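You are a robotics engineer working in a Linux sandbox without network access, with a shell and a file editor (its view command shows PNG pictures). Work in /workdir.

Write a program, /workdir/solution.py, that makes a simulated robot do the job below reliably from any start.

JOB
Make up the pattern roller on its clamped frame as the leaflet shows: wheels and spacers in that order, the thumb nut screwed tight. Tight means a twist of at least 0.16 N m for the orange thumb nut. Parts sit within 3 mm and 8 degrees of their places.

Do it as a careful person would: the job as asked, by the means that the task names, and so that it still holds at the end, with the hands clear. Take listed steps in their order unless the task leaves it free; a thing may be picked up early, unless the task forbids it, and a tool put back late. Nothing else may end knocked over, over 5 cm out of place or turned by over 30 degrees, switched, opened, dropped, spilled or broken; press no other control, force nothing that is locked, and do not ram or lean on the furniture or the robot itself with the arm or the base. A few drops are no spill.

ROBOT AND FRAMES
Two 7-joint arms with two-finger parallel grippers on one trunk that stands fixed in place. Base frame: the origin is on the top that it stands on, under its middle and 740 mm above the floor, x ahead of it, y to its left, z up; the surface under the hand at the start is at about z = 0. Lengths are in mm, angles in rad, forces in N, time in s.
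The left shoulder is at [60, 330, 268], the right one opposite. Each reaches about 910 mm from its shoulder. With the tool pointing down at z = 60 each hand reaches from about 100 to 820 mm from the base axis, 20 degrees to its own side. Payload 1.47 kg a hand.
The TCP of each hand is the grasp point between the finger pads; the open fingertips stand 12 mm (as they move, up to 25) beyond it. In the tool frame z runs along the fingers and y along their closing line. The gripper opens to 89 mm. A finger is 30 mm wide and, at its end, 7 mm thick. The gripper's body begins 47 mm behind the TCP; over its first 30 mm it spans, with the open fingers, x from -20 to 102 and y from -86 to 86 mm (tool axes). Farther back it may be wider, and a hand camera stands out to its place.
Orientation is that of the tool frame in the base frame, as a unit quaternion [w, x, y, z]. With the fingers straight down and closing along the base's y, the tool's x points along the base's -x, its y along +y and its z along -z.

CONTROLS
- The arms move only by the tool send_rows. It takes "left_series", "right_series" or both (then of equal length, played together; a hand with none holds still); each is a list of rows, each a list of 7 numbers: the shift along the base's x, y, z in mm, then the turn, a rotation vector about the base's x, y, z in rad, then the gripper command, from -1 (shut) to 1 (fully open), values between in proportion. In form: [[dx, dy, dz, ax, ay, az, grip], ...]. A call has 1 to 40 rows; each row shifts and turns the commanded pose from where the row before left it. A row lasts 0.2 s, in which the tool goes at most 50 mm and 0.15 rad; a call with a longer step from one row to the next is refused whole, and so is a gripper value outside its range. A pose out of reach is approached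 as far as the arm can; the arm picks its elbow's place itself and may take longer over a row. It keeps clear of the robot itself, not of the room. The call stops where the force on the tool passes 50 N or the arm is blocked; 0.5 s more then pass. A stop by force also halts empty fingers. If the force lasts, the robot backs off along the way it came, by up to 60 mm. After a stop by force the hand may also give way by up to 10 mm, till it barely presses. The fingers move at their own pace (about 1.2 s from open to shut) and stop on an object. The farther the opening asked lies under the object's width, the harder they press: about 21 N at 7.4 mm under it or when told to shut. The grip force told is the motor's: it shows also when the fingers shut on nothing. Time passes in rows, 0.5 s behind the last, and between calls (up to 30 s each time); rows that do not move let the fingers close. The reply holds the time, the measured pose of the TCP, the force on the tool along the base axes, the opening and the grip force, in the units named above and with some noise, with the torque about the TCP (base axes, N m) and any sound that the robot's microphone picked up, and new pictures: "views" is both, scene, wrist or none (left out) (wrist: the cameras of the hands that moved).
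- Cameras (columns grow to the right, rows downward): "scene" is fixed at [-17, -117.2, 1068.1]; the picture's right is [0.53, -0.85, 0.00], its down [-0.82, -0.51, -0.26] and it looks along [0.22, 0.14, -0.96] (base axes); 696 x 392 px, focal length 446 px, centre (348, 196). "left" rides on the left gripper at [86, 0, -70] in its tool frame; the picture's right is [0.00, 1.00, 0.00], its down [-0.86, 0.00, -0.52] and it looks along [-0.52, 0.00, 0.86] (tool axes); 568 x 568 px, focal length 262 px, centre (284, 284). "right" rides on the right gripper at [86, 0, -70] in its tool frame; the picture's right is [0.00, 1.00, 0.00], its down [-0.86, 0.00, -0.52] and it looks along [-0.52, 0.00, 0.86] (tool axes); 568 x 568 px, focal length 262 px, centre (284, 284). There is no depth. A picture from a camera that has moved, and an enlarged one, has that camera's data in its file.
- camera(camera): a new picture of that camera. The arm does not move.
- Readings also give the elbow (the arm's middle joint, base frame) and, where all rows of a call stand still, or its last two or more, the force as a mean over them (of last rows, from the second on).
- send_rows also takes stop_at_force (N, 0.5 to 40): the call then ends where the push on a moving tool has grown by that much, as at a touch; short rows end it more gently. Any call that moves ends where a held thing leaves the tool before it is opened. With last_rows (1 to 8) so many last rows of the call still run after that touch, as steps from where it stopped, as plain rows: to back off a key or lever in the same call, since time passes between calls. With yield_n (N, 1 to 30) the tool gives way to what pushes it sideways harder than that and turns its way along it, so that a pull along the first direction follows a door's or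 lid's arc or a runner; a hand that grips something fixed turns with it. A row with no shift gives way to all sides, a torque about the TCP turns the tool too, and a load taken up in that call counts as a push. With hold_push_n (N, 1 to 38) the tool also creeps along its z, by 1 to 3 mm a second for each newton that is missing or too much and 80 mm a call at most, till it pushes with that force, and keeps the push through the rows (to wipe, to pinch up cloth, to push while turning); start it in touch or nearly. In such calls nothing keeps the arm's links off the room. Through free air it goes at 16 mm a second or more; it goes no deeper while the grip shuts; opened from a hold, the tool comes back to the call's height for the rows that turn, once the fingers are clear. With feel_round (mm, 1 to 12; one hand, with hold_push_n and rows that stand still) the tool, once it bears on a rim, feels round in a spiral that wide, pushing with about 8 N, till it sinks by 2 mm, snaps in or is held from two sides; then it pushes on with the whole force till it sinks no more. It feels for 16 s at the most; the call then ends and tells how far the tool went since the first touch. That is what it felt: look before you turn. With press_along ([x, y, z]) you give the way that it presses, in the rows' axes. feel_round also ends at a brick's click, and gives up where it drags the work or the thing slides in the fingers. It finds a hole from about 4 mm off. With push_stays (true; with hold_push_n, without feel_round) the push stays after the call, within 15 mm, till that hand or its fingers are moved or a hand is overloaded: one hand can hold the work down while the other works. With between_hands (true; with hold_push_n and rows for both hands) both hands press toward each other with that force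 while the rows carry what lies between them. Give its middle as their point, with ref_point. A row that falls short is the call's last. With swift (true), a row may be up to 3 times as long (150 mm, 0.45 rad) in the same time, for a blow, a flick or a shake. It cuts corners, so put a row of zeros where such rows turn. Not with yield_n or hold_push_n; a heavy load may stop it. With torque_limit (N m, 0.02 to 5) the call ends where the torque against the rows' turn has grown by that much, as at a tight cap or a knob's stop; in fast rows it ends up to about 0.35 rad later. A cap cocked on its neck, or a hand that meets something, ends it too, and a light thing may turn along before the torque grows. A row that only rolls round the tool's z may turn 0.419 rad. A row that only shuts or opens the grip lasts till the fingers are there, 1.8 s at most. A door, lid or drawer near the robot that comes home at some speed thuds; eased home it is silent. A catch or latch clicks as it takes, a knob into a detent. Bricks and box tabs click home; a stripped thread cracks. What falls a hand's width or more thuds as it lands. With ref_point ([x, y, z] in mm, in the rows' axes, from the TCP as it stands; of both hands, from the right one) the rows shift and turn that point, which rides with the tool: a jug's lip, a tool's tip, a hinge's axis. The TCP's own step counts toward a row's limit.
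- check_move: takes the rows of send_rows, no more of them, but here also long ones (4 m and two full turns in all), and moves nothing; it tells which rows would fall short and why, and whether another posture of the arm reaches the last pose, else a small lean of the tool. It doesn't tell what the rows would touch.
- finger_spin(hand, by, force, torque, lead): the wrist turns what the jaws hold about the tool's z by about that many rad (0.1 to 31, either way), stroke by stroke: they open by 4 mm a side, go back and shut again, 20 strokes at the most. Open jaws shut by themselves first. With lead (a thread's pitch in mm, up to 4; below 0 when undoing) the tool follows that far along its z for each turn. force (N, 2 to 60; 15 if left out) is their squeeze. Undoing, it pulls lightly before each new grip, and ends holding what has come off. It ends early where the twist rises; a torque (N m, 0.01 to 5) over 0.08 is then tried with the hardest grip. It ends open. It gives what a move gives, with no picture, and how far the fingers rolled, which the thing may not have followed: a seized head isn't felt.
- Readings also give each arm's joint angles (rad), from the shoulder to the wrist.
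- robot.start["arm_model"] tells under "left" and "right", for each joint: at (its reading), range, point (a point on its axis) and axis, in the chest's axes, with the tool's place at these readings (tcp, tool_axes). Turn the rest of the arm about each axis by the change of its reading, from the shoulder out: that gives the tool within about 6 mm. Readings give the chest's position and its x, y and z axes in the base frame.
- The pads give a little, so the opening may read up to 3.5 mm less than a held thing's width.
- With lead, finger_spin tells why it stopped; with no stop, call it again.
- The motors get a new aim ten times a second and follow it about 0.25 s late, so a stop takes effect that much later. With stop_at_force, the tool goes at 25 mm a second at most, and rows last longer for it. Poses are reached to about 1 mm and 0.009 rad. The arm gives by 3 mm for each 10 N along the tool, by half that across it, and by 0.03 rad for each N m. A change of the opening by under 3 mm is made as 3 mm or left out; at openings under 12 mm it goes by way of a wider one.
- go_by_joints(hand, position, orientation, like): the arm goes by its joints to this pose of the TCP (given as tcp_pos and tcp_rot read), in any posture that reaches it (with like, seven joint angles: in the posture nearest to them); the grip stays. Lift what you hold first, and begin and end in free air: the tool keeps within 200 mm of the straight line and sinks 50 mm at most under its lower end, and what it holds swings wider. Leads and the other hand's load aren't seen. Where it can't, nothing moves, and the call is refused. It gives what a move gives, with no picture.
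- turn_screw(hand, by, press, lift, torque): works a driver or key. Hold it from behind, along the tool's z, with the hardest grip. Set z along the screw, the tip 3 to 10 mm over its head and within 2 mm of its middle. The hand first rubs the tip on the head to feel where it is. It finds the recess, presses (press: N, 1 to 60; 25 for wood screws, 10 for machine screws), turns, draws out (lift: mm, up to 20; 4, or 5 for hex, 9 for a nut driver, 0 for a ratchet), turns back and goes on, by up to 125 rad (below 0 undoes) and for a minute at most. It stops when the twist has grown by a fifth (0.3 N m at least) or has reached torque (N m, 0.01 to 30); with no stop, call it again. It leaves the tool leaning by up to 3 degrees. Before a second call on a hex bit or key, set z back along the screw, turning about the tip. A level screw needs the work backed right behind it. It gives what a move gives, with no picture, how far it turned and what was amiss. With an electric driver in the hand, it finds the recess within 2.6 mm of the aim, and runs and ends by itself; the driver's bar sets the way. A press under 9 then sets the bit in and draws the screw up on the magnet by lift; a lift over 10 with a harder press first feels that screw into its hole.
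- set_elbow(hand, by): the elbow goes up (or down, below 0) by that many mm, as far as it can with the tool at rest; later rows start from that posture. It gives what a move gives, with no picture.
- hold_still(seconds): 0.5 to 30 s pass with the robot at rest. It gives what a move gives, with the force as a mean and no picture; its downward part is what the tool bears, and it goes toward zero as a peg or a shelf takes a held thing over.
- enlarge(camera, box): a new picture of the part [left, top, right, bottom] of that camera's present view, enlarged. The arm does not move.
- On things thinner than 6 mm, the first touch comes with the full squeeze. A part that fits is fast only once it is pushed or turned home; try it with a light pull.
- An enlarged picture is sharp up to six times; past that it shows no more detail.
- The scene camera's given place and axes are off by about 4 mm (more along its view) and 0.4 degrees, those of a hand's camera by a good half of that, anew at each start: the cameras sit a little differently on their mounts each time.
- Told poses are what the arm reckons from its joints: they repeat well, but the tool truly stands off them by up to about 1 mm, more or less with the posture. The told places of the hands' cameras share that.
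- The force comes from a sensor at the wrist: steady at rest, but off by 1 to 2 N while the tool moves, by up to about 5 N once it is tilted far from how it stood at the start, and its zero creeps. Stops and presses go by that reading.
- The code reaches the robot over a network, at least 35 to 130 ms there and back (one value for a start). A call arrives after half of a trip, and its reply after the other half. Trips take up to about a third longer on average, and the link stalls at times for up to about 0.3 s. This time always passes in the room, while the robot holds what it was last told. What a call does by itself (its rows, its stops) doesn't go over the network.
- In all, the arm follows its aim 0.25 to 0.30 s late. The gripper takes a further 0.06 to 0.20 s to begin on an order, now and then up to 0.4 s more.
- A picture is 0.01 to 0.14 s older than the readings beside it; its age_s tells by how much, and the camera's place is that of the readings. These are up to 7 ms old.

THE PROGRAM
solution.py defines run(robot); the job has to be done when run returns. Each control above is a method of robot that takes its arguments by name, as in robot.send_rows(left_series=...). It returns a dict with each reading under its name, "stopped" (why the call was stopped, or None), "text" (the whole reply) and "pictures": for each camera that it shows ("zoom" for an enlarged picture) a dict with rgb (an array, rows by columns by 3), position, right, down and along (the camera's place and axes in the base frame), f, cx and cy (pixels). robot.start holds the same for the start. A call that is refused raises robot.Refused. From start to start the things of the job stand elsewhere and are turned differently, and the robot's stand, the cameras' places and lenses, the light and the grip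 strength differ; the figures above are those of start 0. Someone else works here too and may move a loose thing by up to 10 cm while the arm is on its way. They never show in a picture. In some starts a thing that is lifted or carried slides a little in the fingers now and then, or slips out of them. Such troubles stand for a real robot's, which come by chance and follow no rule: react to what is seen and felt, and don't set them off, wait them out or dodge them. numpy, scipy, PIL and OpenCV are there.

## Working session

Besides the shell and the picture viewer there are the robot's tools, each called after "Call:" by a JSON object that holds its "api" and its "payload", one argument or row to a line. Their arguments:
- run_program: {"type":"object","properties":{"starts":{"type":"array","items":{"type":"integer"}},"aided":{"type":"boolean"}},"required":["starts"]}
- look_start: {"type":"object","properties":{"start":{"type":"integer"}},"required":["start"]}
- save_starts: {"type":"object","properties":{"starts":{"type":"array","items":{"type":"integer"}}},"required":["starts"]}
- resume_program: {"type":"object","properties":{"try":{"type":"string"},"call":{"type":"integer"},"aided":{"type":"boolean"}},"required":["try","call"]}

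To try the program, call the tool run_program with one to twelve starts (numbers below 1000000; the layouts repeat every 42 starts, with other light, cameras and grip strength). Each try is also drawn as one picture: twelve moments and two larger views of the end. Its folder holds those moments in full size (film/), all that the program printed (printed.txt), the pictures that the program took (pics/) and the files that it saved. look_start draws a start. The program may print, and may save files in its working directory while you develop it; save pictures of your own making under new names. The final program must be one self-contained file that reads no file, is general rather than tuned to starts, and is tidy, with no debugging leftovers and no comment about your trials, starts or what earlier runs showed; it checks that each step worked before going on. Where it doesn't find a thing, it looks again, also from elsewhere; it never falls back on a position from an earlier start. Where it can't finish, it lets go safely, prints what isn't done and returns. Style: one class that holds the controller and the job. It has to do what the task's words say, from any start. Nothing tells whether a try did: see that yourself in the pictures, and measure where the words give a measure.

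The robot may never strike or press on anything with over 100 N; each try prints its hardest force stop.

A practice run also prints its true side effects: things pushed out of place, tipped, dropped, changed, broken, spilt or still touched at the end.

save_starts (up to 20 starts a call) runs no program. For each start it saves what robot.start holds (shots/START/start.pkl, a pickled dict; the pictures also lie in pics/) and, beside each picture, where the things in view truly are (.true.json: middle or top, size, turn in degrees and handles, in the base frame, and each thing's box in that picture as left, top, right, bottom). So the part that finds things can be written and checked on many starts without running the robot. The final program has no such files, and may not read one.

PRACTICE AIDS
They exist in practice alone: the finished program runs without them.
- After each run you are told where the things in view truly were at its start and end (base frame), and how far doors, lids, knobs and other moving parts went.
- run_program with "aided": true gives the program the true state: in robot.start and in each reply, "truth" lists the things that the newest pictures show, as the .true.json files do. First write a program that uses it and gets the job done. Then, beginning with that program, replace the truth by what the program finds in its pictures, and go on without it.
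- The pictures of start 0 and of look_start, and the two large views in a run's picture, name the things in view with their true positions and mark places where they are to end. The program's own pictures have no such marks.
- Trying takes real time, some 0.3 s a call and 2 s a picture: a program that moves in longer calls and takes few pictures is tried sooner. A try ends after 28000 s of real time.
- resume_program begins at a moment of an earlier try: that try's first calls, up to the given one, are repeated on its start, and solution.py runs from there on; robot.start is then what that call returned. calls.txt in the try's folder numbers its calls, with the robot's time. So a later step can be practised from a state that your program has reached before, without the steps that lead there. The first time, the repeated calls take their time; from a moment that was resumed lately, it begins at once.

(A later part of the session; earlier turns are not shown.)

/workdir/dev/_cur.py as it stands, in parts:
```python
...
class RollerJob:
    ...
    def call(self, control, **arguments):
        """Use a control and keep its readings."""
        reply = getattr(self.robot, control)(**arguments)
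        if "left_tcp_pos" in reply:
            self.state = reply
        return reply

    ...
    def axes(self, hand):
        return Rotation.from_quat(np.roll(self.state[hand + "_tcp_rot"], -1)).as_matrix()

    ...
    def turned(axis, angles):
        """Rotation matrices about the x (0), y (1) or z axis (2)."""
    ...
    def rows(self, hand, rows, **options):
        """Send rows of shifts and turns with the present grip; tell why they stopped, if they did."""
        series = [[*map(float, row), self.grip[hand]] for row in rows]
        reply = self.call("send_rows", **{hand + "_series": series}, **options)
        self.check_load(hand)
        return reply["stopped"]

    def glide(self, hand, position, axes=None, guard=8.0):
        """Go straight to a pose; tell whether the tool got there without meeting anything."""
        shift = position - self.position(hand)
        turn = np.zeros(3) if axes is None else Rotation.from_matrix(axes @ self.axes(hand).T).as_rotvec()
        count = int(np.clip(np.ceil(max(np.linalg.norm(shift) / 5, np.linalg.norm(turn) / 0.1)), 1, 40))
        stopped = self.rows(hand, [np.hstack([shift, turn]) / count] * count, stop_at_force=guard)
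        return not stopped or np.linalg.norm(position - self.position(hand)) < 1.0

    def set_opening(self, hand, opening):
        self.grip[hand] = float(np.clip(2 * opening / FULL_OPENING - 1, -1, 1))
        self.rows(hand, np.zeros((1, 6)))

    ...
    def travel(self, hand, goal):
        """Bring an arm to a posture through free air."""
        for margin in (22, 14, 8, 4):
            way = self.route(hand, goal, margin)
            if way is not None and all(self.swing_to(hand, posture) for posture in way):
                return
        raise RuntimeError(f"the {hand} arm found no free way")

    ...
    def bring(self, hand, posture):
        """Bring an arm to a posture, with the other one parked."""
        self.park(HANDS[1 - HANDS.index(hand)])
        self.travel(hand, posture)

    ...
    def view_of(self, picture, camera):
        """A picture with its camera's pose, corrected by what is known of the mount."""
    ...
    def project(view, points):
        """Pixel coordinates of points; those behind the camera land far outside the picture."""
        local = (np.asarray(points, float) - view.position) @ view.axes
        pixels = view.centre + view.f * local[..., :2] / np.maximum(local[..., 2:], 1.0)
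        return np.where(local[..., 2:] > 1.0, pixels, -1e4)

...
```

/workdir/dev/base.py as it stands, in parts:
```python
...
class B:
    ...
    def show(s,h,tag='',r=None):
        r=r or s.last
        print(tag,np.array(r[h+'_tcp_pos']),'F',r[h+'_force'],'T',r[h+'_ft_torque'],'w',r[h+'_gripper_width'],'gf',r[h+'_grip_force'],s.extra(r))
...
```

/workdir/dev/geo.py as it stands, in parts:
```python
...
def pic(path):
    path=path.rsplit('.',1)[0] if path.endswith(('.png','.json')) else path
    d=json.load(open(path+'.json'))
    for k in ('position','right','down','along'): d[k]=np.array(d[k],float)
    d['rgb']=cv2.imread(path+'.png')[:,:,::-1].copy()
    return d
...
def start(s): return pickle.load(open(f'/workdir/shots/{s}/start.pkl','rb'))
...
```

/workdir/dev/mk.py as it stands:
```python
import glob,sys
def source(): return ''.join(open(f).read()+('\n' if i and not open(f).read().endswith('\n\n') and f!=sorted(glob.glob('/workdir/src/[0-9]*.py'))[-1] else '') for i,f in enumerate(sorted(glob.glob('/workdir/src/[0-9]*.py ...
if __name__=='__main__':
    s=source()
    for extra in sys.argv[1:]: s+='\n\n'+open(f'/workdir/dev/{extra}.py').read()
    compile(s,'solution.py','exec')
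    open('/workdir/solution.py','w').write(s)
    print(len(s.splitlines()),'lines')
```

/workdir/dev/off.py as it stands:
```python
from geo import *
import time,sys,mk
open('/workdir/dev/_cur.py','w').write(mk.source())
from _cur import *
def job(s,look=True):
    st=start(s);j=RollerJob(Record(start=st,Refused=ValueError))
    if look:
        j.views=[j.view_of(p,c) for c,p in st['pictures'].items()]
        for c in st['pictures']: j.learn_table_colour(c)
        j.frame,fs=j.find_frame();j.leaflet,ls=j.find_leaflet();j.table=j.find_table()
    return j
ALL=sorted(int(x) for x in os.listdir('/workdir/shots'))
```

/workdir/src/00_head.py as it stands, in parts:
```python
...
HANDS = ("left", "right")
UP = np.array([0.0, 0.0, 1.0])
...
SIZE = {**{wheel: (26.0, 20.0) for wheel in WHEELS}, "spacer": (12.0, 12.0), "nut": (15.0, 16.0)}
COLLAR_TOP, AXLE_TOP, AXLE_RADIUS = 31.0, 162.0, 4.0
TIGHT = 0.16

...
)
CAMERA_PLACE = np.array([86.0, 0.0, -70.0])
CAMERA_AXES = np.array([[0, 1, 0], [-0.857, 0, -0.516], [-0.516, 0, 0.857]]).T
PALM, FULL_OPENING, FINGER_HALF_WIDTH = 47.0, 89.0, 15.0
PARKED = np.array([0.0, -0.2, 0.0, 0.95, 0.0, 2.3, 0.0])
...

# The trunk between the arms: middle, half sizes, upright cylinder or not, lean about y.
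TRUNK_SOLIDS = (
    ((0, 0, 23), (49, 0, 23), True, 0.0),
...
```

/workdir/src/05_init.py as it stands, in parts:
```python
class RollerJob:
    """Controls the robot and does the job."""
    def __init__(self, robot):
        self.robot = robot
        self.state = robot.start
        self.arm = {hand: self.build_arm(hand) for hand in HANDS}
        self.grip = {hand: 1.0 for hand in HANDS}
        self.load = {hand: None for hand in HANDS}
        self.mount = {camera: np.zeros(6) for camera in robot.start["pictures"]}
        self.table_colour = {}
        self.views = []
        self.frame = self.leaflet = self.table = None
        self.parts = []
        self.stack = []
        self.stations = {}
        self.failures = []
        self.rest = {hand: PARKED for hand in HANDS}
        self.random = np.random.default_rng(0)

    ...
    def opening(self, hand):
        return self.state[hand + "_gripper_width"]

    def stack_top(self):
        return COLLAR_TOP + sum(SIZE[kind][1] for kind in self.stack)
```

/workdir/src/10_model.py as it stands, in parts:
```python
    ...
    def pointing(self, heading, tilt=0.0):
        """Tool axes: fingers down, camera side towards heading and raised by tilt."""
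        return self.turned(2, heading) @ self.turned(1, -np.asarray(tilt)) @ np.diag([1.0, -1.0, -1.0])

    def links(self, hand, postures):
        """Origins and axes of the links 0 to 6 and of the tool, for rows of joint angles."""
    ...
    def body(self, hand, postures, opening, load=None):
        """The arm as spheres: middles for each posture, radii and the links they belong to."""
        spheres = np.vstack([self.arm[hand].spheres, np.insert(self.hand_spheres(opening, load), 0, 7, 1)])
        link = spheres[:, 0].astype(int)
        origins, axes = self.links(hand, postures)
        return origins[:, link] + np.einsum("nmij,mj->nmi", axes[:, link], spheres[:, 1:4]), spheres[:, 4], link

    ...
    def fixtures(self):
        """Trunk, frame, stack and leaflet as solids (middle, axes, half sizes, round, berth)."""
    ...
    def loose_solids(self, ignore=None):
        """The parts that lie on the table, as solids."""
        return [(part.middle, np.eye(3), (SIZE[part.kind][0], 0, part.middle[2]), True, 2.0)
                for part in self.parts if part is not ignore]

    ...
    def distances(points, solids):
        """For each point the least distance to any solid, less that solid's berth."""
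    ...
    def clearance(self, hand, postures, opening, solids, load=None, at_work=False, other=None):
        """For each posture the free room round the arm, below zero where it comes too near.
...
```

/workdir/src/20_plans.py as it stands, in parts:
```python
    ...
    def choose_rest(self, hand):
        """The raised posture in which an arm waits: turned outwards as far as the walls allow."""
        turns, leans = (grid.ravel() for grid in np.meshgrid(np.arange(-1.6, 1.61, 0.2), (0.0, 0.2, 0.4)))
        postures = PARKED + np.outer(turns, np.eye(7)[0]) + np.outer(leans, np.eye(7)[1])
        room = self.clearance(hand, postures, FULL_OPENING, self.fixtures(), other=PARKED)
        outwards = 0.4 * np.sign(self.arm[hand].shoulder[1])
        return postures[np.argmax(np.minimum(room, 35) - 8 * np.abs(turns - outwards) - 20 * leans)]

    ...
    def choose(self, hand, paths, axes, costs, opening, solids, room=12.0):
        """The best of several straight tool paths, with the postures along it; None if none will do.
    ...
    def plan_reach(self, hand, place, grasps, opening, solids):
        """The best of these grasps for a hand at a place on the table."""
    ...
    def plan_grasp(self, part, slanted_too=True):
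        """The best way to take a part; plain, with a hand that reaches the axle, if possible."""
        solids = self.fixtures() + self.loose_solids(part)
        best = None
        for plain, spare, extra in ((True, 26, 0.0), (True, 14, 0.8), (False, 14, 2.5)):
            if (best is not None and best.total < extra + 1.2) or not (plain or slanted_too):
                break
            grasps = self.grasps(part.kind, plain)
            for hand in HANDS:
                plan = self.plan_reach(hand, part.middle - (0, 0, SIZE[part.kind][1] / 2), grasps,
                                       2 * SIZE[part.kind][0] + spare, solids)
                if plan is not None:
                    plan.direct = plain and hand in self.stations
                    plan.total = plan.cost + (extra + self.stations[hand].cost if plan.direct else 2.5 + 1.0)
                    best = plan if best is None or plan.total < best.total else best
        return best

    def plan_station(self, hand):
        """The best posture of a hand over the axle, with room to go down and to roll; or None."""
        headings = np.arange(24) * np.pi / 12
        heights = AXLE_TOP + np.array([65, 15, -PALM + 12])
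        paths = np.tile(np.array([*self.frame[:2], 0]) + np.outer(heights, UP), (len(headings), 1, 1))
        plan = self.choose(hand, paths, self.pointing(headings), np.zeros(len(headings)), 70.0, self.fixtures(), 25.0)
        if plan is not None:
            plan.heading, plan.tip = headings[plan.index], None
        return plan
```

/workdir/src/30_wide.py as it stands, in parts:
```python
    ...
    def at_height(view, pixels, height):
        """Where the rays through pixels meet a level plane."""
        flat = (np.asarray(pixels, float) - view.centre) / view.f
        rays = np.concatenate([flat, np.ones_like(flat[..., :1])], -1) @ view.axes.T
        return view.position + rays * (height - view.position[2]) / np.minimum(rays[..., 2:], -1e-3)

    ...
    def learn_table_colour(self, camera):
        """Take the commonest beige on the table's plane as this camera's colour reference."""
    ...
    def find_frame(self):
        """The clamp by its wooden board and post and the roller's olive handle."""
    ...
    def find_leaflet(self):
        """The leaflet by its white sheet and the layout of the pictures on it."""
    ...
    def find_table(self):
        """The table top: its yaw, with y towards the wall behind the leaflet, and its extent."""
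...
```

View /workdir/view/a.png

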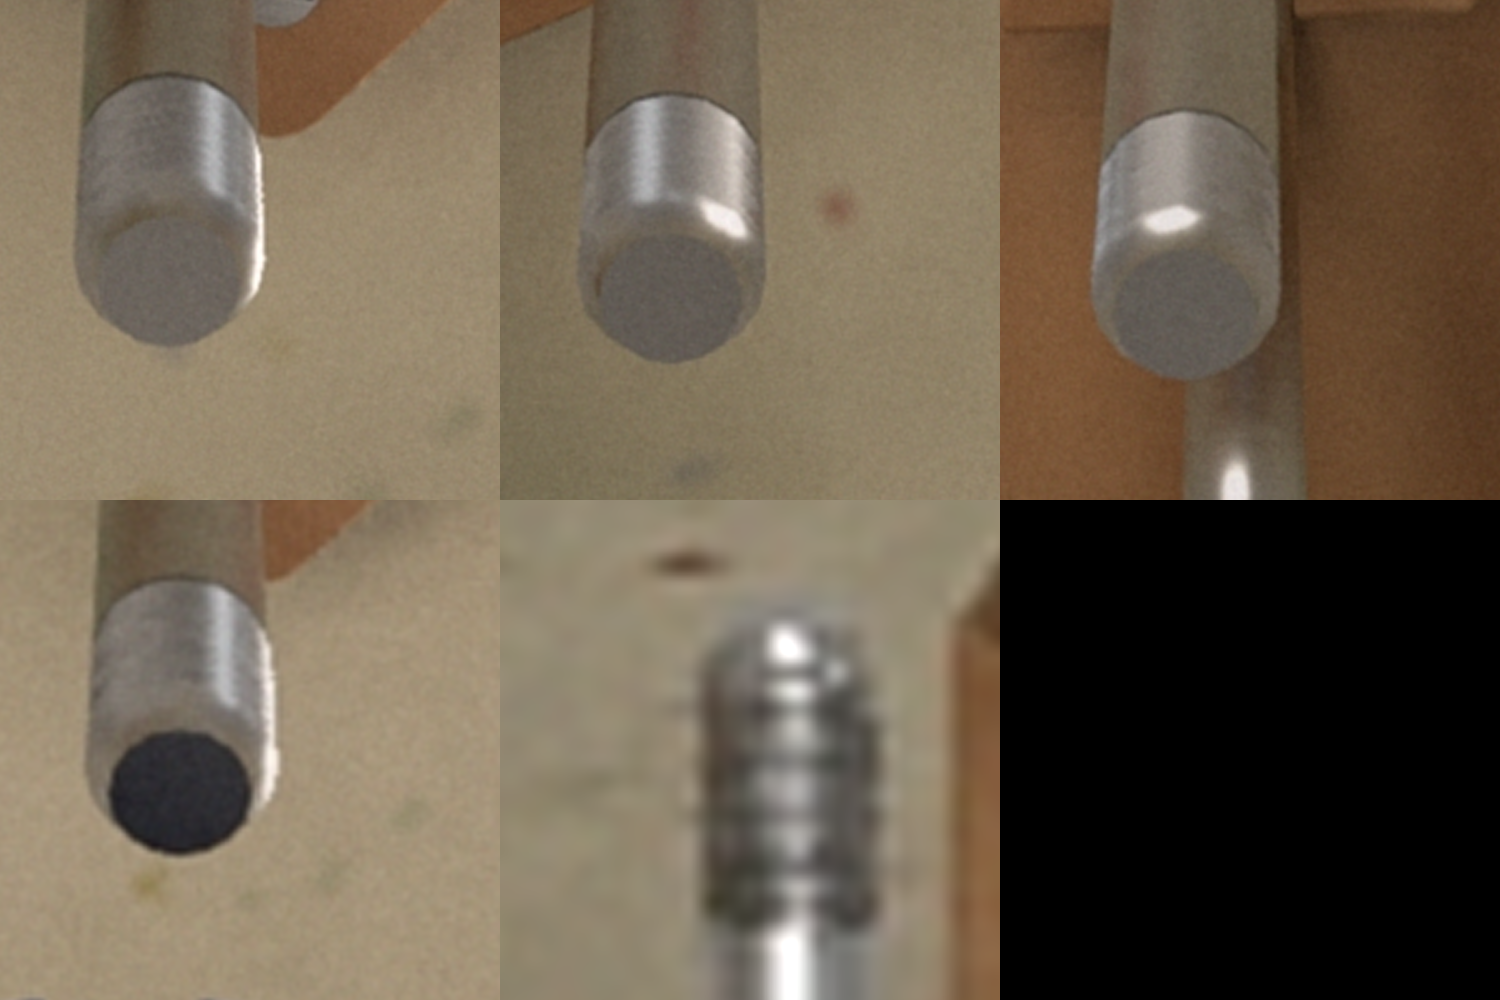

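```bash
cd /workdir; cat > src/40_close.py <<'E'
    # ------------------------------------------------------------------ close looks

    def close_up(self, view, point, radius):
        """An enlarged picture of what lies round a point of a view that has just been taken."""
        half = np.clip(1.15 * radius * view.f / ((point - view.position) @ view.axes[:, 2]), 45, 200)
        middle = np.clip(self.project(view, point), half, 2 * view.half - half)
        box = np.rint(np.hstack([middle - half, middle + half])).astype(int).tolist()
        return self.view_of(self.call("enlarge", camera=view.camera, box=box)["pictures"]["zoom"], view.camera)

    def edge_strength(self, view, gradients, lines):
        """How well sets of lines in space (set, line, point) lie on the edges of a picture."""
        pixels = self.project(view, lines)
        along = np.diff(pixels, axis=2).reshape(len(lines), -1, 2)
        along /= np.linalg.norm(along, axis=-1, keepdims=True) + 1e-9
        middles = (pixels[:, :, 1:] + pixels[:, :, :-1]).reshape(len(lines), -1, 2).astype(np.float32) / 2
        by_x, by_y = (cv2.remap(gradient, middles, None, cv2.INTER_LINEAR) for gradient in gradients)
        across = np.linalg.norm(by_x * along[..., 1:] - by_y * along[..., :1], axis=-1)
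        lengthwise = np.linalg.norm(by_x * along[..., :1] + by_y * along[..., 1:], axis=-1)
        return (np.maximum(across - lengthwise, 0) / (across + 0.08)).mean(1)

    def fit_outline(self, view, outline, guess, spread, point):
        """The values with which outline(values) lies best on a picture's edges, and its score.

        Random trials close in on the best values while the picture is blurred less and less.
        """
        scale = view.f / np.linalg.norm(point - view.position)
        image = np.log(view.rgb.astype(np.float32) + 12)
        trials = guess + self.random.uniform(-1, 1, (4000, len(guess))) * spread
        for blur in (0.5, 0.4, 0.3, 0.25, 0.2, 0.2, 0.2):
            sigma = max(blur * scale, 1.0)
            smooth = cv2.GaussianBlur(image, (0, 0), sigma)
            gradients = [cv2.Sobel(smooth, -1, *order, scale=sigma / 3) for order in ((1, 0), (0, 1))]
            scores = self.edge_strength(view, gradients, outline(trials))
            best = trials[np.argsort(-scores)[:20]]
            picks = self.random.integers(0, len(best), (3, 600))
            trials = np.vstack([best, best[picks[0] // 2] + 0.6 * (best[picks[1]] - best[picks[2]])
                                + self.random.normal(0, blur ** 2 / 4, (600, len(guess))) * spread / 4])
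        return best[0], scores.max()

    @staticmethod
    def arc(radius, height, start=-np.pi, end=np.pi, count=17):
        """Points of a level arc round the z axis; the angle 0 lies along x."""
        angles = np.linspace(start, end, count)
        return np.stack([radius * np.cos(angles), radius * np.sin(angles), height + 0 * angles], -1)

    def facing(self, view, point):
        """Axes at a point with z up and x level towards the camera."""
        towards = view.position - point
        return self.turned(2, np.arctan2(towards[1], towards[0]))

    def find_tip(self, view, guess, spread):
        """Where a close-up shows the axle's tip, taken to be as high as guess, and the score."""
        sides = [np.linspace((0, y, -2.5), (0, y, -24), 17) for y in (-AXLE_RADIUS, AXLE_RADIUS)]
        lines = np.array([self.arc(3.05, 0, -np.pi, 0), self.arc(3.05, 0, 0, np.pi),
                          self.arc(AXLE_RADIUS, -THREAD_LENGTH, -1.2, 1.2), *sides]) @ self.facing(view, guess).T

        def outline(places):
            return lines + np.insert(places, 2, guess[2], 1)[:, None, None]

        place, score = self.fit_outline(view, outline, guess[:2], np.full(2, spread), guess)
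        return np.append(place, guess[2]), score
E
sed -i 's/^TIGHT = 0.16/THREAD_LENGTH = 14.0\nTIGHT = 0.16/' src/00_head.py
cd dev; cat > t4.py <<'E'
from off import *
import _cur
j=job(1,False)
def drawl(im,v,lines,col=(0,255,0)):
    for l in lines:
        cv2.polylines(im,[np.rint(j.project(v,l)*16).astype(np.int32)],False,col,1,cv2.LINE_AA,4)
if __name__=='__main__':
  P='/workdir/runs/006_start1/pics/'
  for L in (11,12,13,14,15):
    _cur.THREAD_LENGTH=L
    o=[]
    for n in ['004_zoom','008_zoom','011_zoom','061_zoom']:
        v=j.view_of(pic(P+n),'left');t=time.time()
        tip,sc=j.find_tip(v,np.array([318,219,162.]),10)
        o.append(f'{tip[:2]} {sc:.2f}')
    print(L,o,time.time()-t)
E
python3 t4.py
```

```text
11 ['[313.91 219.22] 0.56', '[311.76 221.57] 0.49', '[312.54 224.25] 0.61', '[314.63 219.45] 0.64'] 0.13200688362121582
12 ['[314.54 219.21] 0.61', '[311.71 221.12] 0.56', '[312.33 224.09] 0.69', '[314.78 219.43] 0.71'] 0.1291344165802002
13 ['[314.73 219.21] 0.64', '[311.72 221.  ] 0.58', '[312.14 223.96] 0.69', '[314.93 219.44] 0.72'] 0.13083910942077637
14 ['[314.81 219.21] 0.61', '[312.04 220.91] 0.57', '[312.16 223.9 ] 0.64', '[315.17 219.45] 0.70'] 0.12981963157653809
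15 ['[314.92 219.2 ] 0.53', '[312.03 220.89] 0.50', '[312.06 223.92] 0.58', '[315.23 219.39] 0.66'] 0.12771058082580566
```

```bash
cd /workdir; sed -i 's/^THREAD_LENGTH = 14.0/THREAD_LENGTH = 12.8/' src/00_head.py
python3 - <<'E'
p='/workdir/src/00_head.py';s=open(p).read()
s=s.replace('''CAMERA_PLACE = np.array([86.0, 0.0, -70.0])
CAMERA_AXES = np.array([[0, 1, 0], [-0.857, 0, -0.516], [-0.516, 0, 0.857]]).T
''','')
open(p,'w').write(s)
p='/workdir/src/05_init.py';s=open(p).read()
s=s.replace('''        self.table_colour = {}
''','''        self.lens = {hand: self.lens_of(hand) for hand in HANDS}
        self.table_colour = {}
''')
s=s.replace('''        self.failures = []
''','''        self.failures = []
        self.unseen = np.zeros(0)
''')
open(p,'w').write(s)
p='/workdir/src/30_wide.py';s=open(p).read()
s=s.replace('''    @staticmethod
    def corrected(''','''    def lens_of(self, hand):
        """A hand's camera as it is told to sit on the tool."""
        view, axes = self.view_of(self.robot.start["pictures"][hand], hand), self.axes(hand)
        view.told = ((view.told[0] - self.position(hand)) @ axes, axes.T @ view.told[1])
        return view

    def view_from(self, hand, posture):
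        """The view, without a picture, that a hand's camera has in a posture."""
        lens = self.lens[hand]
        origins, axes = self.links(hand, posture)
        middles, radii, _ = self.body(hand, posture, self.opening(hand))
        place, turn = self.corrected(lens, self.mount[hand])
        return Record(camera=hand, f=lens.f, centre=lens.centre, half=lens.half, robot=(middles[0], radii),
                      position=origins[0, 7] + axes[0, 7] @ place, axes=axes[0, 7] @ turn)

    def look(self, camera):
        return self.view_of(self.call("camera", camera=camera)["pictures"][camera], camera)

    @staticmethod
    def corrected(''')
open(p,'w').write(s)
p='/workdir/src/40_close.py';s=open(p).read()
s=s.replace('''    def close_up(self, view, point, radius):
        """An enlarged picture of what lies round a point of a view that has just been taken."""
''','''    def close_up(self, hand, point, radius):
        """An enlarged picture of what a hand's camera sees round a point."""
        view = self.view_from(hand, self.posture(hand))
''')
s=s.replace('''camera=view.camera, box=box)["pictures"]["zoom"], view.camera)''','''camera=hand, box=box)["pictures"]["zoom"], hand)''')
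open(p,'w').write(s)
p='/workdir/src/20_plans.py';s=open(p).read()
s=s.replace('''plan.cost + (extra + self.stations[hand].cost if plan.direct else 2.5 + 1.0)''','''plan.cost + (extra + self.stations[hand].cost if plan.direct else RELAY_COST)''')
s=s.replace('''(False, 14, 2.5)):
            if (best is not None and best.total < extra + 1.2)''','''(False, 14, RELAY_COST)):
            if (best is not None and best.total < extra + 0.4)''')
a=s.index('    def plan_station')
s=s[:a]+'''    def plan_stations(self):
        """For each hand that can work at the axle, its best posture there."""
        headings = np.arange(24) * np.pi / 12
        heights = AXLE_TOP + np.array([65, 20, -PALM + 12])
        paths = np.tile(np.array([*self.frame[:2], 0]) + np.outer(heights, UP), (len(headings), 1, 1))
        plans = [self.choose(hand, paths, self.pointing(headings), 0 * headings, 70.0, self.fixtures(), 25.0)
                 for hand in HANDS]
        plans = [plan for plan in plans if plan is not None]
        if not plans:
            raise RuntimeError("neither hand reaches the axle")
        least = min(plan.cost for plan in plans)
        return {plan.hand: Record(postures=plan.postures, axes=plan.axes, cost=plan.cost - least, tip=None)
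                for plan in plans if plan.cost < least + 2}

    def plan_relay(self, hand):
        """How to set the held part down at a free place from which it can be taken plainly."""
        load = self.load[hand]
        solids = self.fixtures() + self.loose_solids()
        room = self.distances(self.spots + 15 * UP, solids)
        shoulders = np.array([self.arm[other].shoulder for other in (hand, min(self.stations, key=lambda name: self.stations[name].cost))])
        strain = np.abs(np.linalg.norm((self.spots[:, None] - shoulders)[..., :2], axis=-1) - 450).max(1)
        costs = (3 * np.maximum(110 - room, 0) + np.maximum(strain, 100) + 300 * self.unseen
                 + 0.2 * np.linalg.norm(self.spots[:, :2] - self.frame[:2], axis=1))
        costs[(room < 55) | (self.table_margin(self.spots) < 70)] = np.inf
        headings = np.arange(24) * np.pi / 12
        grasps = (self.turned(2, headings) @ load.level, np.tile(load.foot, (24, 1)), np.tile(65 * UP, (24, 1)), 0 * headings)
        for _ in range(12):
            spot = self.spots[np.argmin(costs)]
            if np.isinf(costs.min()):
                break
            costs[np.linalg.norm(self.spots - spot, axis=1) < 70] = np.inf
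            plan = self.plan_reach(hand, spot, grasps, 2 * SIZE[load.kind][0] + 14, solids)
            if plan is not None and plan.cost < 3:
                onward = self.plan_grasp(Record(kind=load.kind, middle=spot + SIZE[load.kind][1] / 2 * UP), False)
                if onward is not None and onward.direct and onward.total < 2:
                    return plan
        raise RuntimeError("there is no free place to set a part down")

    def table_margin(self, points):
        """How far inside the table's edges points lie."""
        local = (points @ self.turned(2, self.table.yaw))[..., :2]
        return np.minimum(local - self.table.low, self.table.high - local).min(-1)
'''
open(p,'w').write(s)
p='/workdir/src/00_head.py';s=open(p).read()
s=s.replace('''
# The trunk between''','''RELAY_COST = 2.8  # of setting a part down and taking it again, on the scale of the postures' costs

# The trunk between''')
open(p,'w').write(s)
E
cat > src/60_job.py <<'E'
    # ------------------------------------------------------------------ the axle

    def learn_axle(self, hand):
        """Find the axle's tip, and how the camera sits on the hand, by rolling the hand over it."""
        station = self.stations[hand]
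        self.set_opening(hand, 70)
        self.bring(hand, station.postures[0])
        tip, spread, sightings = np.array([*self.frame[:2], AXLE_TOP]), 12.0, []
        for posture in self.roll_postures(hand):
            self.travel(hand, posture)
            view = self.close_up(hand, tip, 12 + spread)
            found, score = self.find_tip(view, tip, spread)
            if score > 0.3:
                sightings.append((view, self.project(view, found)))
                tip, spread = found, 8.0
        if len(sightings) < 3:
            raise RuntimeError("the axle's tip is not to be seen")

        def misfits(values):
            errors = [values[2:5] / 3, values[5:] / 0.005]
            for view, pixel in sightings:
                view.position, view.axes = self.corrected(view, values[2:])
                errors.append((self.at_height(view, pixel, AXLE_TOP)[:2] - values[:2]) / 0.2)
            return np.hstack(errors)

        fit = least_squares(misfits, np.hstack([tip[:2], np.zeros(6)]), loss="soft_l1", x_scale=[1] * 5 + [0.01] * 3)
        self.mount[hand] = fit.x[2:]
        station.tip = np.append(fit.x[:2], AXLE_TOP)
        self.frame[:2] = fit.x[:2]
        return fit

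    def roll_postures(self, hand):
        """Postures over the axle at two heights, rolled as widely as there is room for."""
        high, low = self.stations[hand].postures[:2]
        rolls = np.outer(np.arange(-6, 7) * 0.25, np.eye(7)[6])
        free = np.ones(len(rolls), bool)
        for posture in (high, low):
            free &= self.clearance(hand, posture + rolls, self.opening(hand), self.fixtures()) > 10
            free &= np.abs(posture[6] + rolls[:, 6]) < self.arm[hand].limits[6, 1] - 0.1
        free[6] = True
        one, other = (side[np.argmin(np.append(usable, False)) - 1] for side, usable in (
            (rolls[6::-1], free[6::-1]), (rolls[6:], free[6:])))
        middle = (one + other) / 2
        return [high + middle, high + one, low + one, low + middle, low + other, high + other]

    # ------------------------------------------------------------------ handling parts

    def fetch(self, kind):
        """Take a part of this kind so that it can go on the axle; tell which hand has it."""
        for _ in range(6):
            part, plan = self.next_part(kind)
            if plan.direct and self.stations[plan.hand].tip is None:
                self.learn_axle(plan.hand)
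            if self.pick(part, plan):
                if plan.direct:
                    return plan.hand
                self.set_down(plan.hand)
        raise RuntimeError(f"the {kind} part could not be taken")

    def pick(self, part, plan):
        """Take a part as planned; False if it lies otherwise than was thought."""
        hand = plan.hand
        self.set_opening(hand, plan.opening)
        self.bring(hand, plan.postures[0])
        part = self.recheck(hand, part)
        if part is None:
            return False
        shift = part.middle - SIZE[part.kind][1] / 2 * UP - plan.place
        if np.linalg.norm(shift) > 10:
            return False
        for point in plan.path[[2, 3, 4]]:
            if not self.glide(hand, point + shift, plan.axes, 5.0):
                self.failures.append(plan)
                self.glide(hand, plan.path[0], plan.axes, 20.0)
                return False
        self.set_opening(hand, 0)
        if abs(self.opening(hand) - 2 * SIZE[part.kind][0] + 1.5) > 4:
            self.failures.append(plan)
            self.set_opening(hand, plan.opening)
            self.glide(hand, plan.path[0], plan.axes, 20.0)
            return False
        self.parts.remove(part)
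        foot = plan.foot + (plan.path[-1] + shift - self.position(hand)) @ plan.axes
        self.load[hand] = Record(kind=part.kind, foot=foot * (1, 0, 1) + plan.foot * (0, 1, 0), level=plan.axes)
        self.glide(hand, plan.path[0], plan.axes, 20.0)
        return True

    def set_down(self, hand):
        """Put the held part on a free place of the table."""
        plan, kind = self.plan_relay(hand), self.load[hand].kind
        self.bring(hand, plan.postures[0])
        self.glide(hand, plan.path[-1] + 12 * UP, plan.axes, 4.0)
        self.glide(hand, plan.path[-1] - UP, plan.axes, 3.0)
        self.load[hand] = None
        self.set_opening(hand, plan.opening)
        self.parts.append(Record(kind=kind, middle=plan.place + SIZE[kind][1] / 2 * UP))
        self.glide(hand, plan.path[0], plan.axes, 20.0)

    def over_axle(self, hand, height):
        """The tool pose that holds the load upright on the axle's line with its foot at a height."""
        station, load = self.stations[hand], self.load[hand]
        tilt = np.arcsin(load.level[2, 0])
        axes = station.axes @ self.turned(1, tilt)
        return station.tip * (1, 1, 0) + height * UP - axes @ load.foot, axes

    def thread(self, hand):
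        """Slip the held wheel or spacer over the axle and let it down on the stack."""
        station, load = self.stations[hand], self.load[hand]
        self.bring(hand, station.postures[0])
        self.inspect_load(hand)
        for height in (22, 11, 4):
            self.glide(hand, *self.over_axle(hand, AXLE_TOP + height))
        if not self.glide(hand, *self.over_axle(hand, AXLE_TOP - 10), 4.0):
            self.rows(hand, np.zeros((5, 6)), hold_push_n=8, feel_round=5)
        foot = self.position(hand) + self.axes(hand) @ load.foot
        station.tip[:2] += 0.7 * (foot - station.tip)[:2]
        lowest = max(self.stack_top() - 2, AXLE_TOP - PALM + 4 - load.foot[2])
        self.glide(hand, *self.over_axle(hand, lowest), 5.0)
        self.load[hand] = None
        self.set_opening(hand, 2 * SIZE[load.kind][0] + 20)
        self.stack.append(load.kind)
        self.glide(hand, self.position(hand) * (1, 1, 0) + (AXLE_TOP + 65) * UP, guard=20.0)
E
cat > dev/trace.py <<'E'
import time, pickle
np.set_printoptions(precision=2,suppress=True,linewidth=200)
LOG=open('log.txt','w')
def log(*a):
    print(*a,file=LOG,flush=True)
_call=RollerJob.call
def call(self,control,**k):
    self.ncall=getattr(self,'ncall',0)+1
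    try: r=_call(self,control,**k)
    except self.robot.Refused as e:
        log(self.ncall,control,'REFUSED',e);raise
    h=k.get('hand') or ('left' if 'left_series' in k else 'right' if 'right_series' in k else None)
    extra={a:b for a,b in r.items() if a not in('text','pictures','truth','chest position','chest axes','t') and not a.startswith(('left_','right_')) and 'joints allow' not in a and b is not None}
    opts={a:b for a,b in k.items() if not a.endswith('series') and a not in('hand','position','orientation','like')}
    if h and 'left_tcp_pos' in r:
        aim=np.sum(k[h+'_series'],0)[:3] if h+'_series' in k else ''
        dq=round(np.abs(np.array(k['like'])-r[h+'_joint angles']).max(),2) if 'like' in k else ''
        log(self.ncall,r['t'],control,h[0],opts,aim,dq,'->',self.position(h),'F',r[h+'_force'],'Tz',r[h+'_ft_torque'][2],'w',r[h+'_gripper_width'],r[h+'_grip_force'],str(extra)[:400] if extra else '')
    else: log(self.ncall,control,opts)
    if 'truth' in r: self.truth=r['truth']
    return r
RollerJob.call=call
def wrap(name,show=lambda r:r):
    f=getattr(RollerJob,name)
    def g(self,*a,**k):
        t=time.process_time()
        try: r=f(self,*a,**k)
        except Exception as e:
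            log('##',name,'RAISED',repr(e));raise
        log('##',name,[x for x in a if isinstance(x,str)],show(r),f'{time.process_time()-t:.1f}s')
        return r
    setattr(RollerJob,name,g)
def showplan(p): return None if p is None else f"{p.hand} cost {p.cost:.1f} at {p.place} tilt {np.arcsin(p.axes[2,0]):.2f} lean {np.arcsin(p.axes[2,1]):.2f} head {np.arctan2(p.axes[1,0],p.axes[0,0]):.2f} open {p.opening} q {p.postures[0]}"
wrap('plan_grasp',showplan);wrap('plan_relay',showplan);wrap('route',lambda r:r and len(r));wrap('find_tip');wrap('pick')
wrap('learn_axle',lambda f:f and (f.x[:5],f.x[5:]*1000,f.fun[6:]*0.2))
E
cat > dev/aid1.py <<'E'
def kind_of(n): return {'black':'spacer','orange':'nut'}.get(n.split()[0],n.split()[0])
def next_part(self,kind):
    plans=[(p,self.plan_grasp(p)) for p in self.parts if p.kind==kind]
    return min(plans,key=lambda x:x[1].total)
def recheck(self,hand,part):
    v=self.look(hand);self.close_up(hand,part.middle,SIZE[part.kind][0]+12)
    T=[t for t in self.truth if kind_of(t['name'])==part.kind]
    t=min(T,key=lambda t:np.linalg.norm(t['centre']-part.middle));log('truth',t)
    part.middle=np.array(t['centre']);return part
def inspect_load(self,hand):
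    l=self.load[hand];self.close_up(hand,self.position(hand)+self.axes(hand)@(l.foot-(0,0,10)),SIZE[l.kind][0]+10)
    log('load',l.foot,[t for t in self.truth if kind_of(t['name'])==l.kind])
RollerJob.next_part=next_part;RollerJob.recheck=recheck;RollerJob.inspect_load=inspect_load
def begin(robot):
    j=RollerJob(robot)
    j.views=[j.view_of(p,c) for c,p in robot.start['pictures'].items()]
    for c in robot.start['pictures']: j.learn_table_colour(c)
    j.frame,fs=j.find_frame();j.leaflet,ls=j.find_leaflet();j.table=j.find_table()
    j.parts=[Record(kind=kind_of(t['name']),middle=np.array(t['centre'])) for t in robot.start['truth'] if t['name']!='leaflet']
    j.rest={h:j.choose_rest(h) for h in HANDS};j.stations=j.plan_stations()
    g=np.stack(np.meshgrid(np.arange(-200,1000,20.),np.arange(-900,900,20.),[0.]),-1).reshape(-1,3)
    j.spots=g[j.table_margin(g)>0];j.unseen=np.zeros(len(j.spots))
    return j
def run(robot):
    j=begin(robot)
    for kind in ('green','spacer','red','spacer','blue','spacer','yellow'):
        h=j.fetch(kind);j.thread(h);j.close_up(h,np.array([*j.frame[:2],j.stack_top()]),40)
    h=j.fetch('nut');j.bring(h,j.stations[h].postures[0]);j.inspect_load(h)
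    for height in (22,11,4): j.glide(h,*j.over_axle(h,AXLE_TOP+height))
    log('NUT',h,j.stations[h].tip,j.load[h])
    j.glide(h,*j.over_axle(h,AXLE_TOP-10),4.0)
    j.close_up(h,j.stations[h].tip,40)
E
python3 dev/mk.py trace aid1
```

```text
1059 lines
```

Call:
{"api": "run_program", "payload": {
  "starts": [1],
  "aided": true
}}

```text
start 1: the program crashed; ended at 79 s after 60 calls; force stops 0; side effects: roll spacer1 is still touched; picture: runs/009_start1/film.png
truly, at the start (base frame, mm): green leaf wheel middle [335.0, 91.0, 10.0], turned 156.0 degrees; black spacer middle [475.0, 442.0, 6.0], turned 15.0 degrees; red star wheel middle [289.0, 349.0, 10.0], turned 61.0 degrees; black spacer middle [656.0, 312.0, 6.0], turned -84.0 degrees; blue stripe wheel middle [476.0, 341.0, 10.0], turned -102.0 degrees; black spacer middle [190.0, 259.0, 6.0], turned 5.0 degrees; yellow dot wheel middle [535.0, 518.0, 10.0], turned -166.0 degrees; orange thumb nut middle [124.0, 55.0, 8.0], turned 31.0 degrees; leaflet middle [531.0, -25.0, 133.0], turned -155.0 degrees
truly, at the end (base frame, mm): green leaf wheel middle [315.0, 223.0, 41.0], turned 150.0 degrees; black spacer middle [475.0, 442.0, 6.0], turned 15.0 degrees; red star wheel middle [289.0, 349.0, 10.0], turned 61.0 degrees; black spacer middle [656.0, 312.0, 6.0], turned -83.0 degrees; blue stripe wheel middle [476.0, 341.0, 10.0], turned -102.0 degrees; black spacer middle [190.0, 259.0, 6.0], turned 5.0 degrees; yellow dot wheel middle [535.0, 518.0, 10.0], turned -166.0 degrees; orange thumb nut middle [124.0, 55.0, 8.0], turned 31.0 degrees; leaflet middle [531.0, -25.0, 133.0], turned -155.0 degrees
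Traceback (most recent call last):
  File "solution.py", line 1054, in run
    h=j.fetch(kind);j.thread(h);j.close_up(h,np.array([*j.frame[:2],j.stack_top()]),40)
  File "solution.py", line 920, in fetch
    if self.pick(part, plan):
       ~~~~~~~~~^^^^^^^^^^^^
  File "solution.py", line 1017, in g
    try: r=f(self,*a,**k)
           ~^^^^^^^^^^^^^
  File "solution.py", line 948, in pick
    self.parts.remove(part)
    ~~~~~~~~~~~~~~~~~^^^^^^
ValueError: The truth value of an array with more than one element is ambiguous. Use a.any() or a.all()
```

```bash
cd /workdir; cat runs/009_start1/log.txt | cut -c1-250
```

```text
## plan_grasp [] right cost 0.3 at [335.  91.   0.] tilt 0.00 lean 0.00 head -2.75 open 78.0 q [ 0.99  0.3   0.    2.09 -0.    0.76 -2.54] 0.2s
1 2.2 send_rows r {} [0. 0. 0.]  -> [385.   73.2 357.9] F [0.2, -0.1, 0.1] Tz 0.0 w 69.9 0.0 
## route ['left'] 1 0.0s
2 5.8 go_by_joints l {}  0.0 -> [307.2 434.  629.8] F [-0.1, -0.2, -0.4] Tz 0.0 w 88.7 0.1 
## route ['right'] 1 0.0s
3 7.0 go_by_joints r {}  0.05 -> [315.4 222.6 226.5] F [0.7, -0.1, -0.1] Tz 0.0 w 69.9 0.1 
## route ['right'] 1 0.0s
4 8.4 go_by_joints r {}  0.01 -> [315.4 222.1 226.6] F [0.2, 0.1, 0.0] Tz 0.0 w 69.9 0.1 
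5 enlarge {'camera': 'right', 'box': [239, 244, 330, 334]}
## find_tip [] (array([316.11, 222.03, 162.  ]), np.float64(0.6988300607434295)) 0.2s
## route ['right'] 1 0.0s
6 10.5 go_by_joints r {}  0.07 -> [315.2 222.3 226.9] F [0.0, 0.2, -0.2] Tz 0.0 w 69.9 0.1 
7 enlarge {'camera': 'right', 'box': [237, 244, 327, 334]}
## find_tip [] (array([315.91, 222.73, 162.  ]), np.float64(0.7252373655398661)) 0.1s
## route ['right'] 1 0.0s
8 11.6 go_by_joints r {}  0.08 -> [314.6 222.2 182.2] F [0.3, -0.1, -0.1] Tz 0.0 w 69.9 0.1 
9 enlarge {'camera': 'right', 'box': [231, 295, 330, 394]}
## find_tip [] (array([315.97, 222.91, 162.  ]), np.float64(0.7129729224324832)) 0.2s
## route ['right'] 1 0.0s
10 13.7 go_by_joints r {}  0.05 -> [315.1 221.9 181.9] F [0.5, 0.2, 0.0] Tz 0.0 w 69.9 0.1 
11 enlarge {'camera': 'right', 'box': [237, 292, 336, 391]}
## find_tip [] (array([315.79, 222.22, 162.  ]), np.float64(0.6707653799712711)) 0.2s
## route ['right'] 1 0.0s
12 15.9 go_by_joints r {}  0.03 -> [315.  222.3 181.7] F [0.4, 0.2, -0.2] Tz 0.0 w 69.9 0.0 
13 enlarge {'camera': 'right', 'box': [236, 292, 335, 390]}
## find_tip [] (array([315.82, 221.91, 162.  ]), np.float64(0.677470283495998)) 0.2s
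## route ['right'] 1 0.0s
14 17.1 go_by_joints r {}  0.04 -> [315.4 221.9 226.8] F [0.1, 0.3, -0.3] Tz -0.01 w 69.9 0.1 
15 enlarge {'camera': 'right', 'box': [241, 244, 331, 334]}
## find_tip [] (array([315.99, 221.4 , 162.  ]), np.float64(0.5986243344649297)) 0.2s
## learn_axle ['right'] (array([315.5 , 222.21,  -0.19,  -0.48,  -1.08]), array([0.95, 0.64, 0.54]), array([-0.1 , -0.12, -0.05, -0.03,  0.2 ,  0.26, -0.22, -0.01,  0.03,  0.12,  0.16, -0.14])) 1.2s
16 18.5 send_rows r {} [0. 0. 0.]  -> [315.5 222.1 227.3] F [0.2, 0.1, -0.2] Tz -0.01 w 78.1 0.1 
## route ['right'] 2 0.1s
17 20.3 go_by_joints r {}  0.05 -> [345.4 102.3 145.7] F [0.3, 0.3, 0.0] Tz -0.02 w 78.1 0.0 
18 22.2 go_by_joints r {}  0.06 -> [334.6  90.7  89.5] F [0.2, 0.3, -0.3] Tz 0.0 w 78.1 0.1 
19 camera {'camera': 'right'}
20 enlarge {'camera': 'right', 'box': [219, 213, 350, 345]}
truth {'name': 'green leaf wheel', 'centre': [335.0, 91.0, 10.0], 'size': [52.0, 52.0, 20.0], 'yaw': 156.0, 'tilt': 0, 'foot_top_z': [0.0, 20.0]}
21 24.5 send_rows r {'stop_at_force': 5.0} [  0.4    0.3  -38.59]  -> [335.1  91.3  51.4] F [0.4, 0.3, -0.1] Tz 0.01 w 78.1 0.0 
22 25.9 send_rows r {'stop_at_force': 5.0} [ -0.1   -0.3  -16.74]  -> [334.9  91.   34.9] F [0.2, 0.2, -0.2] Tz 0.0 w 78.1 0.0 
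23 26.9 send_rows r {'stop_at_force': 5.0} [ 0.1   0.   -9.99]  -> [335.8  90.4  24.1] F [0.3, 0.2, -0.2] Tz 0.0 w 78.1 0.0 
24 29.0 send_rows r {} [0. 0. 0.]  -> [335.3  90.7  24.1] F [0.3, 0.5, 0.1] Tz 0.0 w 51.7 27.5 
25 32.4 send_rows r {'stop_at_force': 20.0} [-0.3   0.3  65.81]  -> [335.2  90.8  90.9] F [0.3, 0.2, -0.1] Tz 0.0 w 51.7 27.0 
## pick [] True 0.1s
## route ['right'] 2 0.2s
26 33.9 go_by_joints r {}  0.07 -> [285.8 117.4 244.7] F [0.4, 0.1, -0.3] Tz -0.01 w 51.7 27.4 
27 35.2 go_by_joints r {}  0.05 -> [315.2 222.3 226.7] F [0.4, 0.2, -0.6] Tz 0.0 w 51.7 27.4 
28 enlarge {'camera': 'right', 'box': [193, 258, 378, 443]}
load [ 0.16  0.   24.1 ] [{'name': 'green leaf wheel', 'centre': [314.0, 223.0, 212.0], 'size': [52.0, 52.0, 20.0], 'yaw': 149.0, 'tilt': 0, 'foot_top_z': [202.0, 223.0]}]
29 36.6 send_rows r {'stop_at_force': 8.0} [  0.46  -0.04 -18.6 ]  -> [315.8 222.6 208.4] F [0.2, 0.6, -0.3] Tz 0.0 w 51.7 27.4 
30 37.8 send_rows r {'stop_at_force': 8.0} [ -0.14  -0.34 -11.3 ]  -> [315.5 221.6 197.3] F [0.3, 0.0, 0.1] Tz 0.0 w 51.7 27.3 
31 38.8 send_rows r {'stop_at_force': 8.0} [ 0.16  0.66 -7.2 ]  -> [315.9 222.6 189.8] F [0.2, 0.4, -0.2] Tz 0.0 w 51.7 27.2 
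32 40.0 send_rows r {'stop_at_force': 4.0} [ -0.24  -0.34 -13.7 ]  -> [315.5 222.1 176.4] F [0.3, 0.0, -0.1] Tz 0.0 w 51.7 26.8 
33 43.0 send_rows r {'stop_at_force': 5.0} [  0.04   0.08 -57.4 ]  -> [315.4 222.4 118.5] F [0.5, 0.4, -0.4] Tz 0.0 w 51.7 27.7 
34 44.4 send_rows r {} [0. 0. 0.]  -> [315.4 222.4 118.3] F [0.3, 0.1, -0.3] Tz 0.0 w 71.6 0.0 
35 49.4 send_rows r {'stop_at_force': 20.0} [  0.    0.  108.7]  -> [315.3 222.5 226.7] F [0.3, 0.1, -0.7] Tz 0.0 w 71.6 0.0 
36 enlarge {'camera': 'right', 'box': [238, 181, 332, 275]}
## plan_grasp [] left cost 0.3 at [475. 442.   0.] tilt 0.00 lean 0.00 head 0.26 open 50.0 q [ 0.27  0.09 -0.    2.37  0.    0.69  0.  ] 0.1s
## plan_grasp [] left cost 0.3 at [656. 312.   0.] tilt 0.00 lean 0.00 head 0.00 open 50.0 q [-0.03  0.57 -0.    1.66  0.    0.91 -0.03] 0.1s
## plan_grasp [] left cost 2.6 at [190. 259.   0.] tilt 0.00 lean 0.00 head 1.70 open 50.0 q [-1.69 -0.64  0.82  2.89 -2.51 -0.83  0.  ] 0.9s
37 51.7 send_rows l {} [0. 0. 0.]  -> [307.2 433.9 630. ] F [-0.1, 0.1, 0.1] Tz -0.01 w 69.9 0.0 
## route ['right'] 1 0.0s
38 53.8 go_by_joints r {}  0.07 -> [475.4 -67.2 469.9] F [0.3, 0.1, -0.7] Tz 0.0 w 71.6 0.1 
39 55.8 go_by_joints r {}  0.04 -> [ 327.3 -330.6  630.3] F [0.4, -0.1, -0.7] Tz 0.0 w 71.6 0.0 
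## route ['left'] 1 0.0s
40 58.8 go_by_joints l {}  0.01 -> [314.9 222.5 226.7] F [-0.1, 0.1, -0.1] Tz 0.01 w 69.9 0.0 
## route ['left'] 1 0.0s
41 60.0 go_by_joints l {}  0.03 -> [314.8 222.5 226.5] F [-0.2, -0.1, 0.2] Tz 0.0 w 69.9 0.1 
42 enlarge {'camera': 'left', 'box': [240, 244, 331, 335]}
## find_tip [] (array([311.59, 222.8 , 162.  ]), np.float64(0.680036128988809)) 0.2s
## route ['left'] 1 0.0s
43 62.4 go_by_joints l {}  0.02 -> [314.9 222.5 227. ] F [0.0, 0.1, 0.0] Tz 0.0 w 69.9 0.0 
44 enlarge {'camera': 'left', 'box': [237, 240, 327, 330]}
## find_tip [] (array([312.56, 220.27, 162.  ]), np.float64(0.5716890079886652)) 0.2s
## route ['left'] 1 0.0s
45 63.5 go_by_joints l {}  0.03 -> [314.9 222.2 182.2] F [-0.2, 0.1, 0.4] Tz 0.0 w 69.9 0.0 
46 enlarge {'camera': 'left', 'box': [229, 292, 328, 391]}
## find_tip [] (array([313.3 , 219.45, 162.  ]), np.float64(0.726690961097315)) 0.2s
## route ['left'] 1 0.0s
47 65.8 go_by_joints l {}  0.01 -> [315.  222.3 182.2] F [-0.3, 0.0, 0.2] Tz 0.0 w 69.9 0.1 
48 enlarge {'camera': 'left', 'box': [234, 297, 332, 396]}
## find_tip [] (array([311.35, 221.9 , 162.  ]), np.float64(0.6163812270164521)) 0.2s
## route ['left'] 1 0.0s
49 68.1 go_by_joints l {}  0.01 -> [315.1 222.2 182.1] F [0.0, 0.2, 0.4] Tz 0.0 w 69.9 0.1 
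50 enlarge {'camera': 'left', 'box': [235, 300, 332, 397]}
## find_tip [] (array([313.46, 224.86, 162.  ]), np.float64(0.6006191677183648)) 0.2s
## route ['left'] 1 0.0s
51 69.3 go_by_joints l {}  0.01 -> [315.1 222.  227.1] F [-0.1, 0.1, -0.1] Tz 0.0 w 69.9 0.1 
52 enlarge {'camera': 'left', 'box': [234, 246, 324, 336]}
## find_tip [] (array([313.59, 224.9 , 162.  ]), np.float64(0.6329110956599019)) 0.1s
## learn_axle ['left'] (array([314.34, 222.21,   2.47,  -0.42,   2.58]), array([-0.77,  1.16,  0.16]), array([-0.07, -0.  , -0.08,  0.21,  0.09, -0.06, -0.03, -0.16,  0.56,  0.04, -0.11, -0.  ])) 1.2s
53 70.7 send_rows l {} [0. 0. 0.]  -> [315.2 222.  226.9] F [0.0, 0.0, 0.1] Tz -0.01 w 50.0 0.0 
## route ['left'] 1 0.0s
54 73.0 go_by_joints l {}  0.01 -> [656.2 312.5  92.2] F [-0.2, 0.0, 0.6] Tz 0.0 w 50.0 0.0 
55 camera {'camera': 'left'}
56 enlarge {'camera': 'left', 'box': [236, 228, 326, 318]}
truth {'name': 'black spacer', 'centre': [656.0, 312.0, 6.0], 'size': [24.0, 24.0, 12.0], 'yaw': -84.0, 'tilt': 0, 'foot_top_z': [0.0, 12.0]}
57 75.4 send_rows l {'stop_at_force': 5.0} [ -0.2   -0.5  -38.68]  -> [655.6 311.   53.9] F [-0.2, 0.0, 0.5] Tz 0.0 w 50.0 0.1 
58 76.8 send_rows l {'stop_at_force': 5.0} [  0.4    1.   -16.63]  -> [656.1 311.9  37. ] F [-0.5, 0.1, 0.0] Tz 0.0 w 50.0 0.2 
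59 77.7 send_rows l {'stop_at_force': 5.0} [-0.1   0.1  -9.48]  -> [656.4 312.   28.5] F [-0.3, 0.1, 0.4] Tz 0.0 w 50.0 0.1 
60 79.3 send_rows l {} [0. 0. 0.]  -> [656.3 312.3  28.2] F [-0.3, 0.1, 0.0] Tz 0.0 w 23.6 27.8 
## pick RAISED ValueError('The truth value of an array with more than one element is ambiguous. Use a.any() or a.all()')
```

```bash
cd /workdir; sed -i 's/        self.parts.remove(part)/        self.parts = [other for other in self.parts if other is not part]/' src/60_job.py; python3 dev/mk.py trace aid1
```

```text
1059 lines
```

Call:
{"api": "run_program", "payload": {
  "starts": [1],
  "aided": true
}}

```text
start 1: the program crashed; ended at 245 s after 155 calls; force stops 0; side effects: roll spacer2 is still touched; picture: runs/010_start1/film.png
truly, at the start (base frame, mm): green leaf wheel middle [335.0, 91.0, 10.0], turned 156.0 degrees; black spacer middle [475.0, 442.0, 6.0], turned 15.0 degrees; red star wheel middle [289.0, 349.0, 10.0], turned 61.0 degrees; black spacer middle [656.0, 312.0, 6.0], turned -84.0 degrees; blue stripe wheel middle [476.0, 341.0, 10.0], turned -102.0 degrees; black spacer middle [190.0, 259.0, 6.0], turned 5.0 degrees; yellow dot wheel middle [535.0, 518.0, 10.0], turned -166.0 degrees; orange thumb nut middle [124.0, 55.0, 8.0], turned 31.0 degrees; leaflet middle [531.0, -25.0, 133.0], turned -155.0 degrees
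truly, at the end (base frame, mm): green leaf wheel middle [315.0, 222.0, 41.0], turned 150.0 degrees; black spacer middle [315.0, 223.0, 89.0], turned 90.0 degrees; red star wheel middle [315.0, 223.0, 73.0], turned -178.0 degrees; black spacer middle [315.0, 223.0, 57.0], turned 15.0 degrees; blue stripe wheel middle [315.0, 222.0, 105.0], turned -124.0 degrees; black spacer middle [369.0, 521.0, 102.0], turned 28.0 degrees; yellow dot wheel middle [535.0, 518.0, 10.0], turned -166.0 degrees; orange thumb nut middle [124.0, 55.0, 8.0], turned 31.0 degrees
Traceback (most recent call last):
  File "solution.py", line 1054, in run
    h=j.fetch(kind);j.thread(h);j.close_up(h,np.array([*j.frame[:2],j.stack_top()]),40)
                    ~~~~~~~~^^^
  File "solution.py", line 975, in thread
    self.bring(hand, station.postures[0])
    ~~~~~~~~~~^^^^^^^^^^^^^^^^^^^^^^^^^^^
  File "solution.py", line 439, in bring
    self.travel(hand, posture)
    ~~~~~~~~~~~^^^^^^^^^^^^^^^
  File "solution.py", line 410, in travel
    raise RuntimeError(f"the {hand} arm found no free way")
RuntimeError: the left arm found no free way
```

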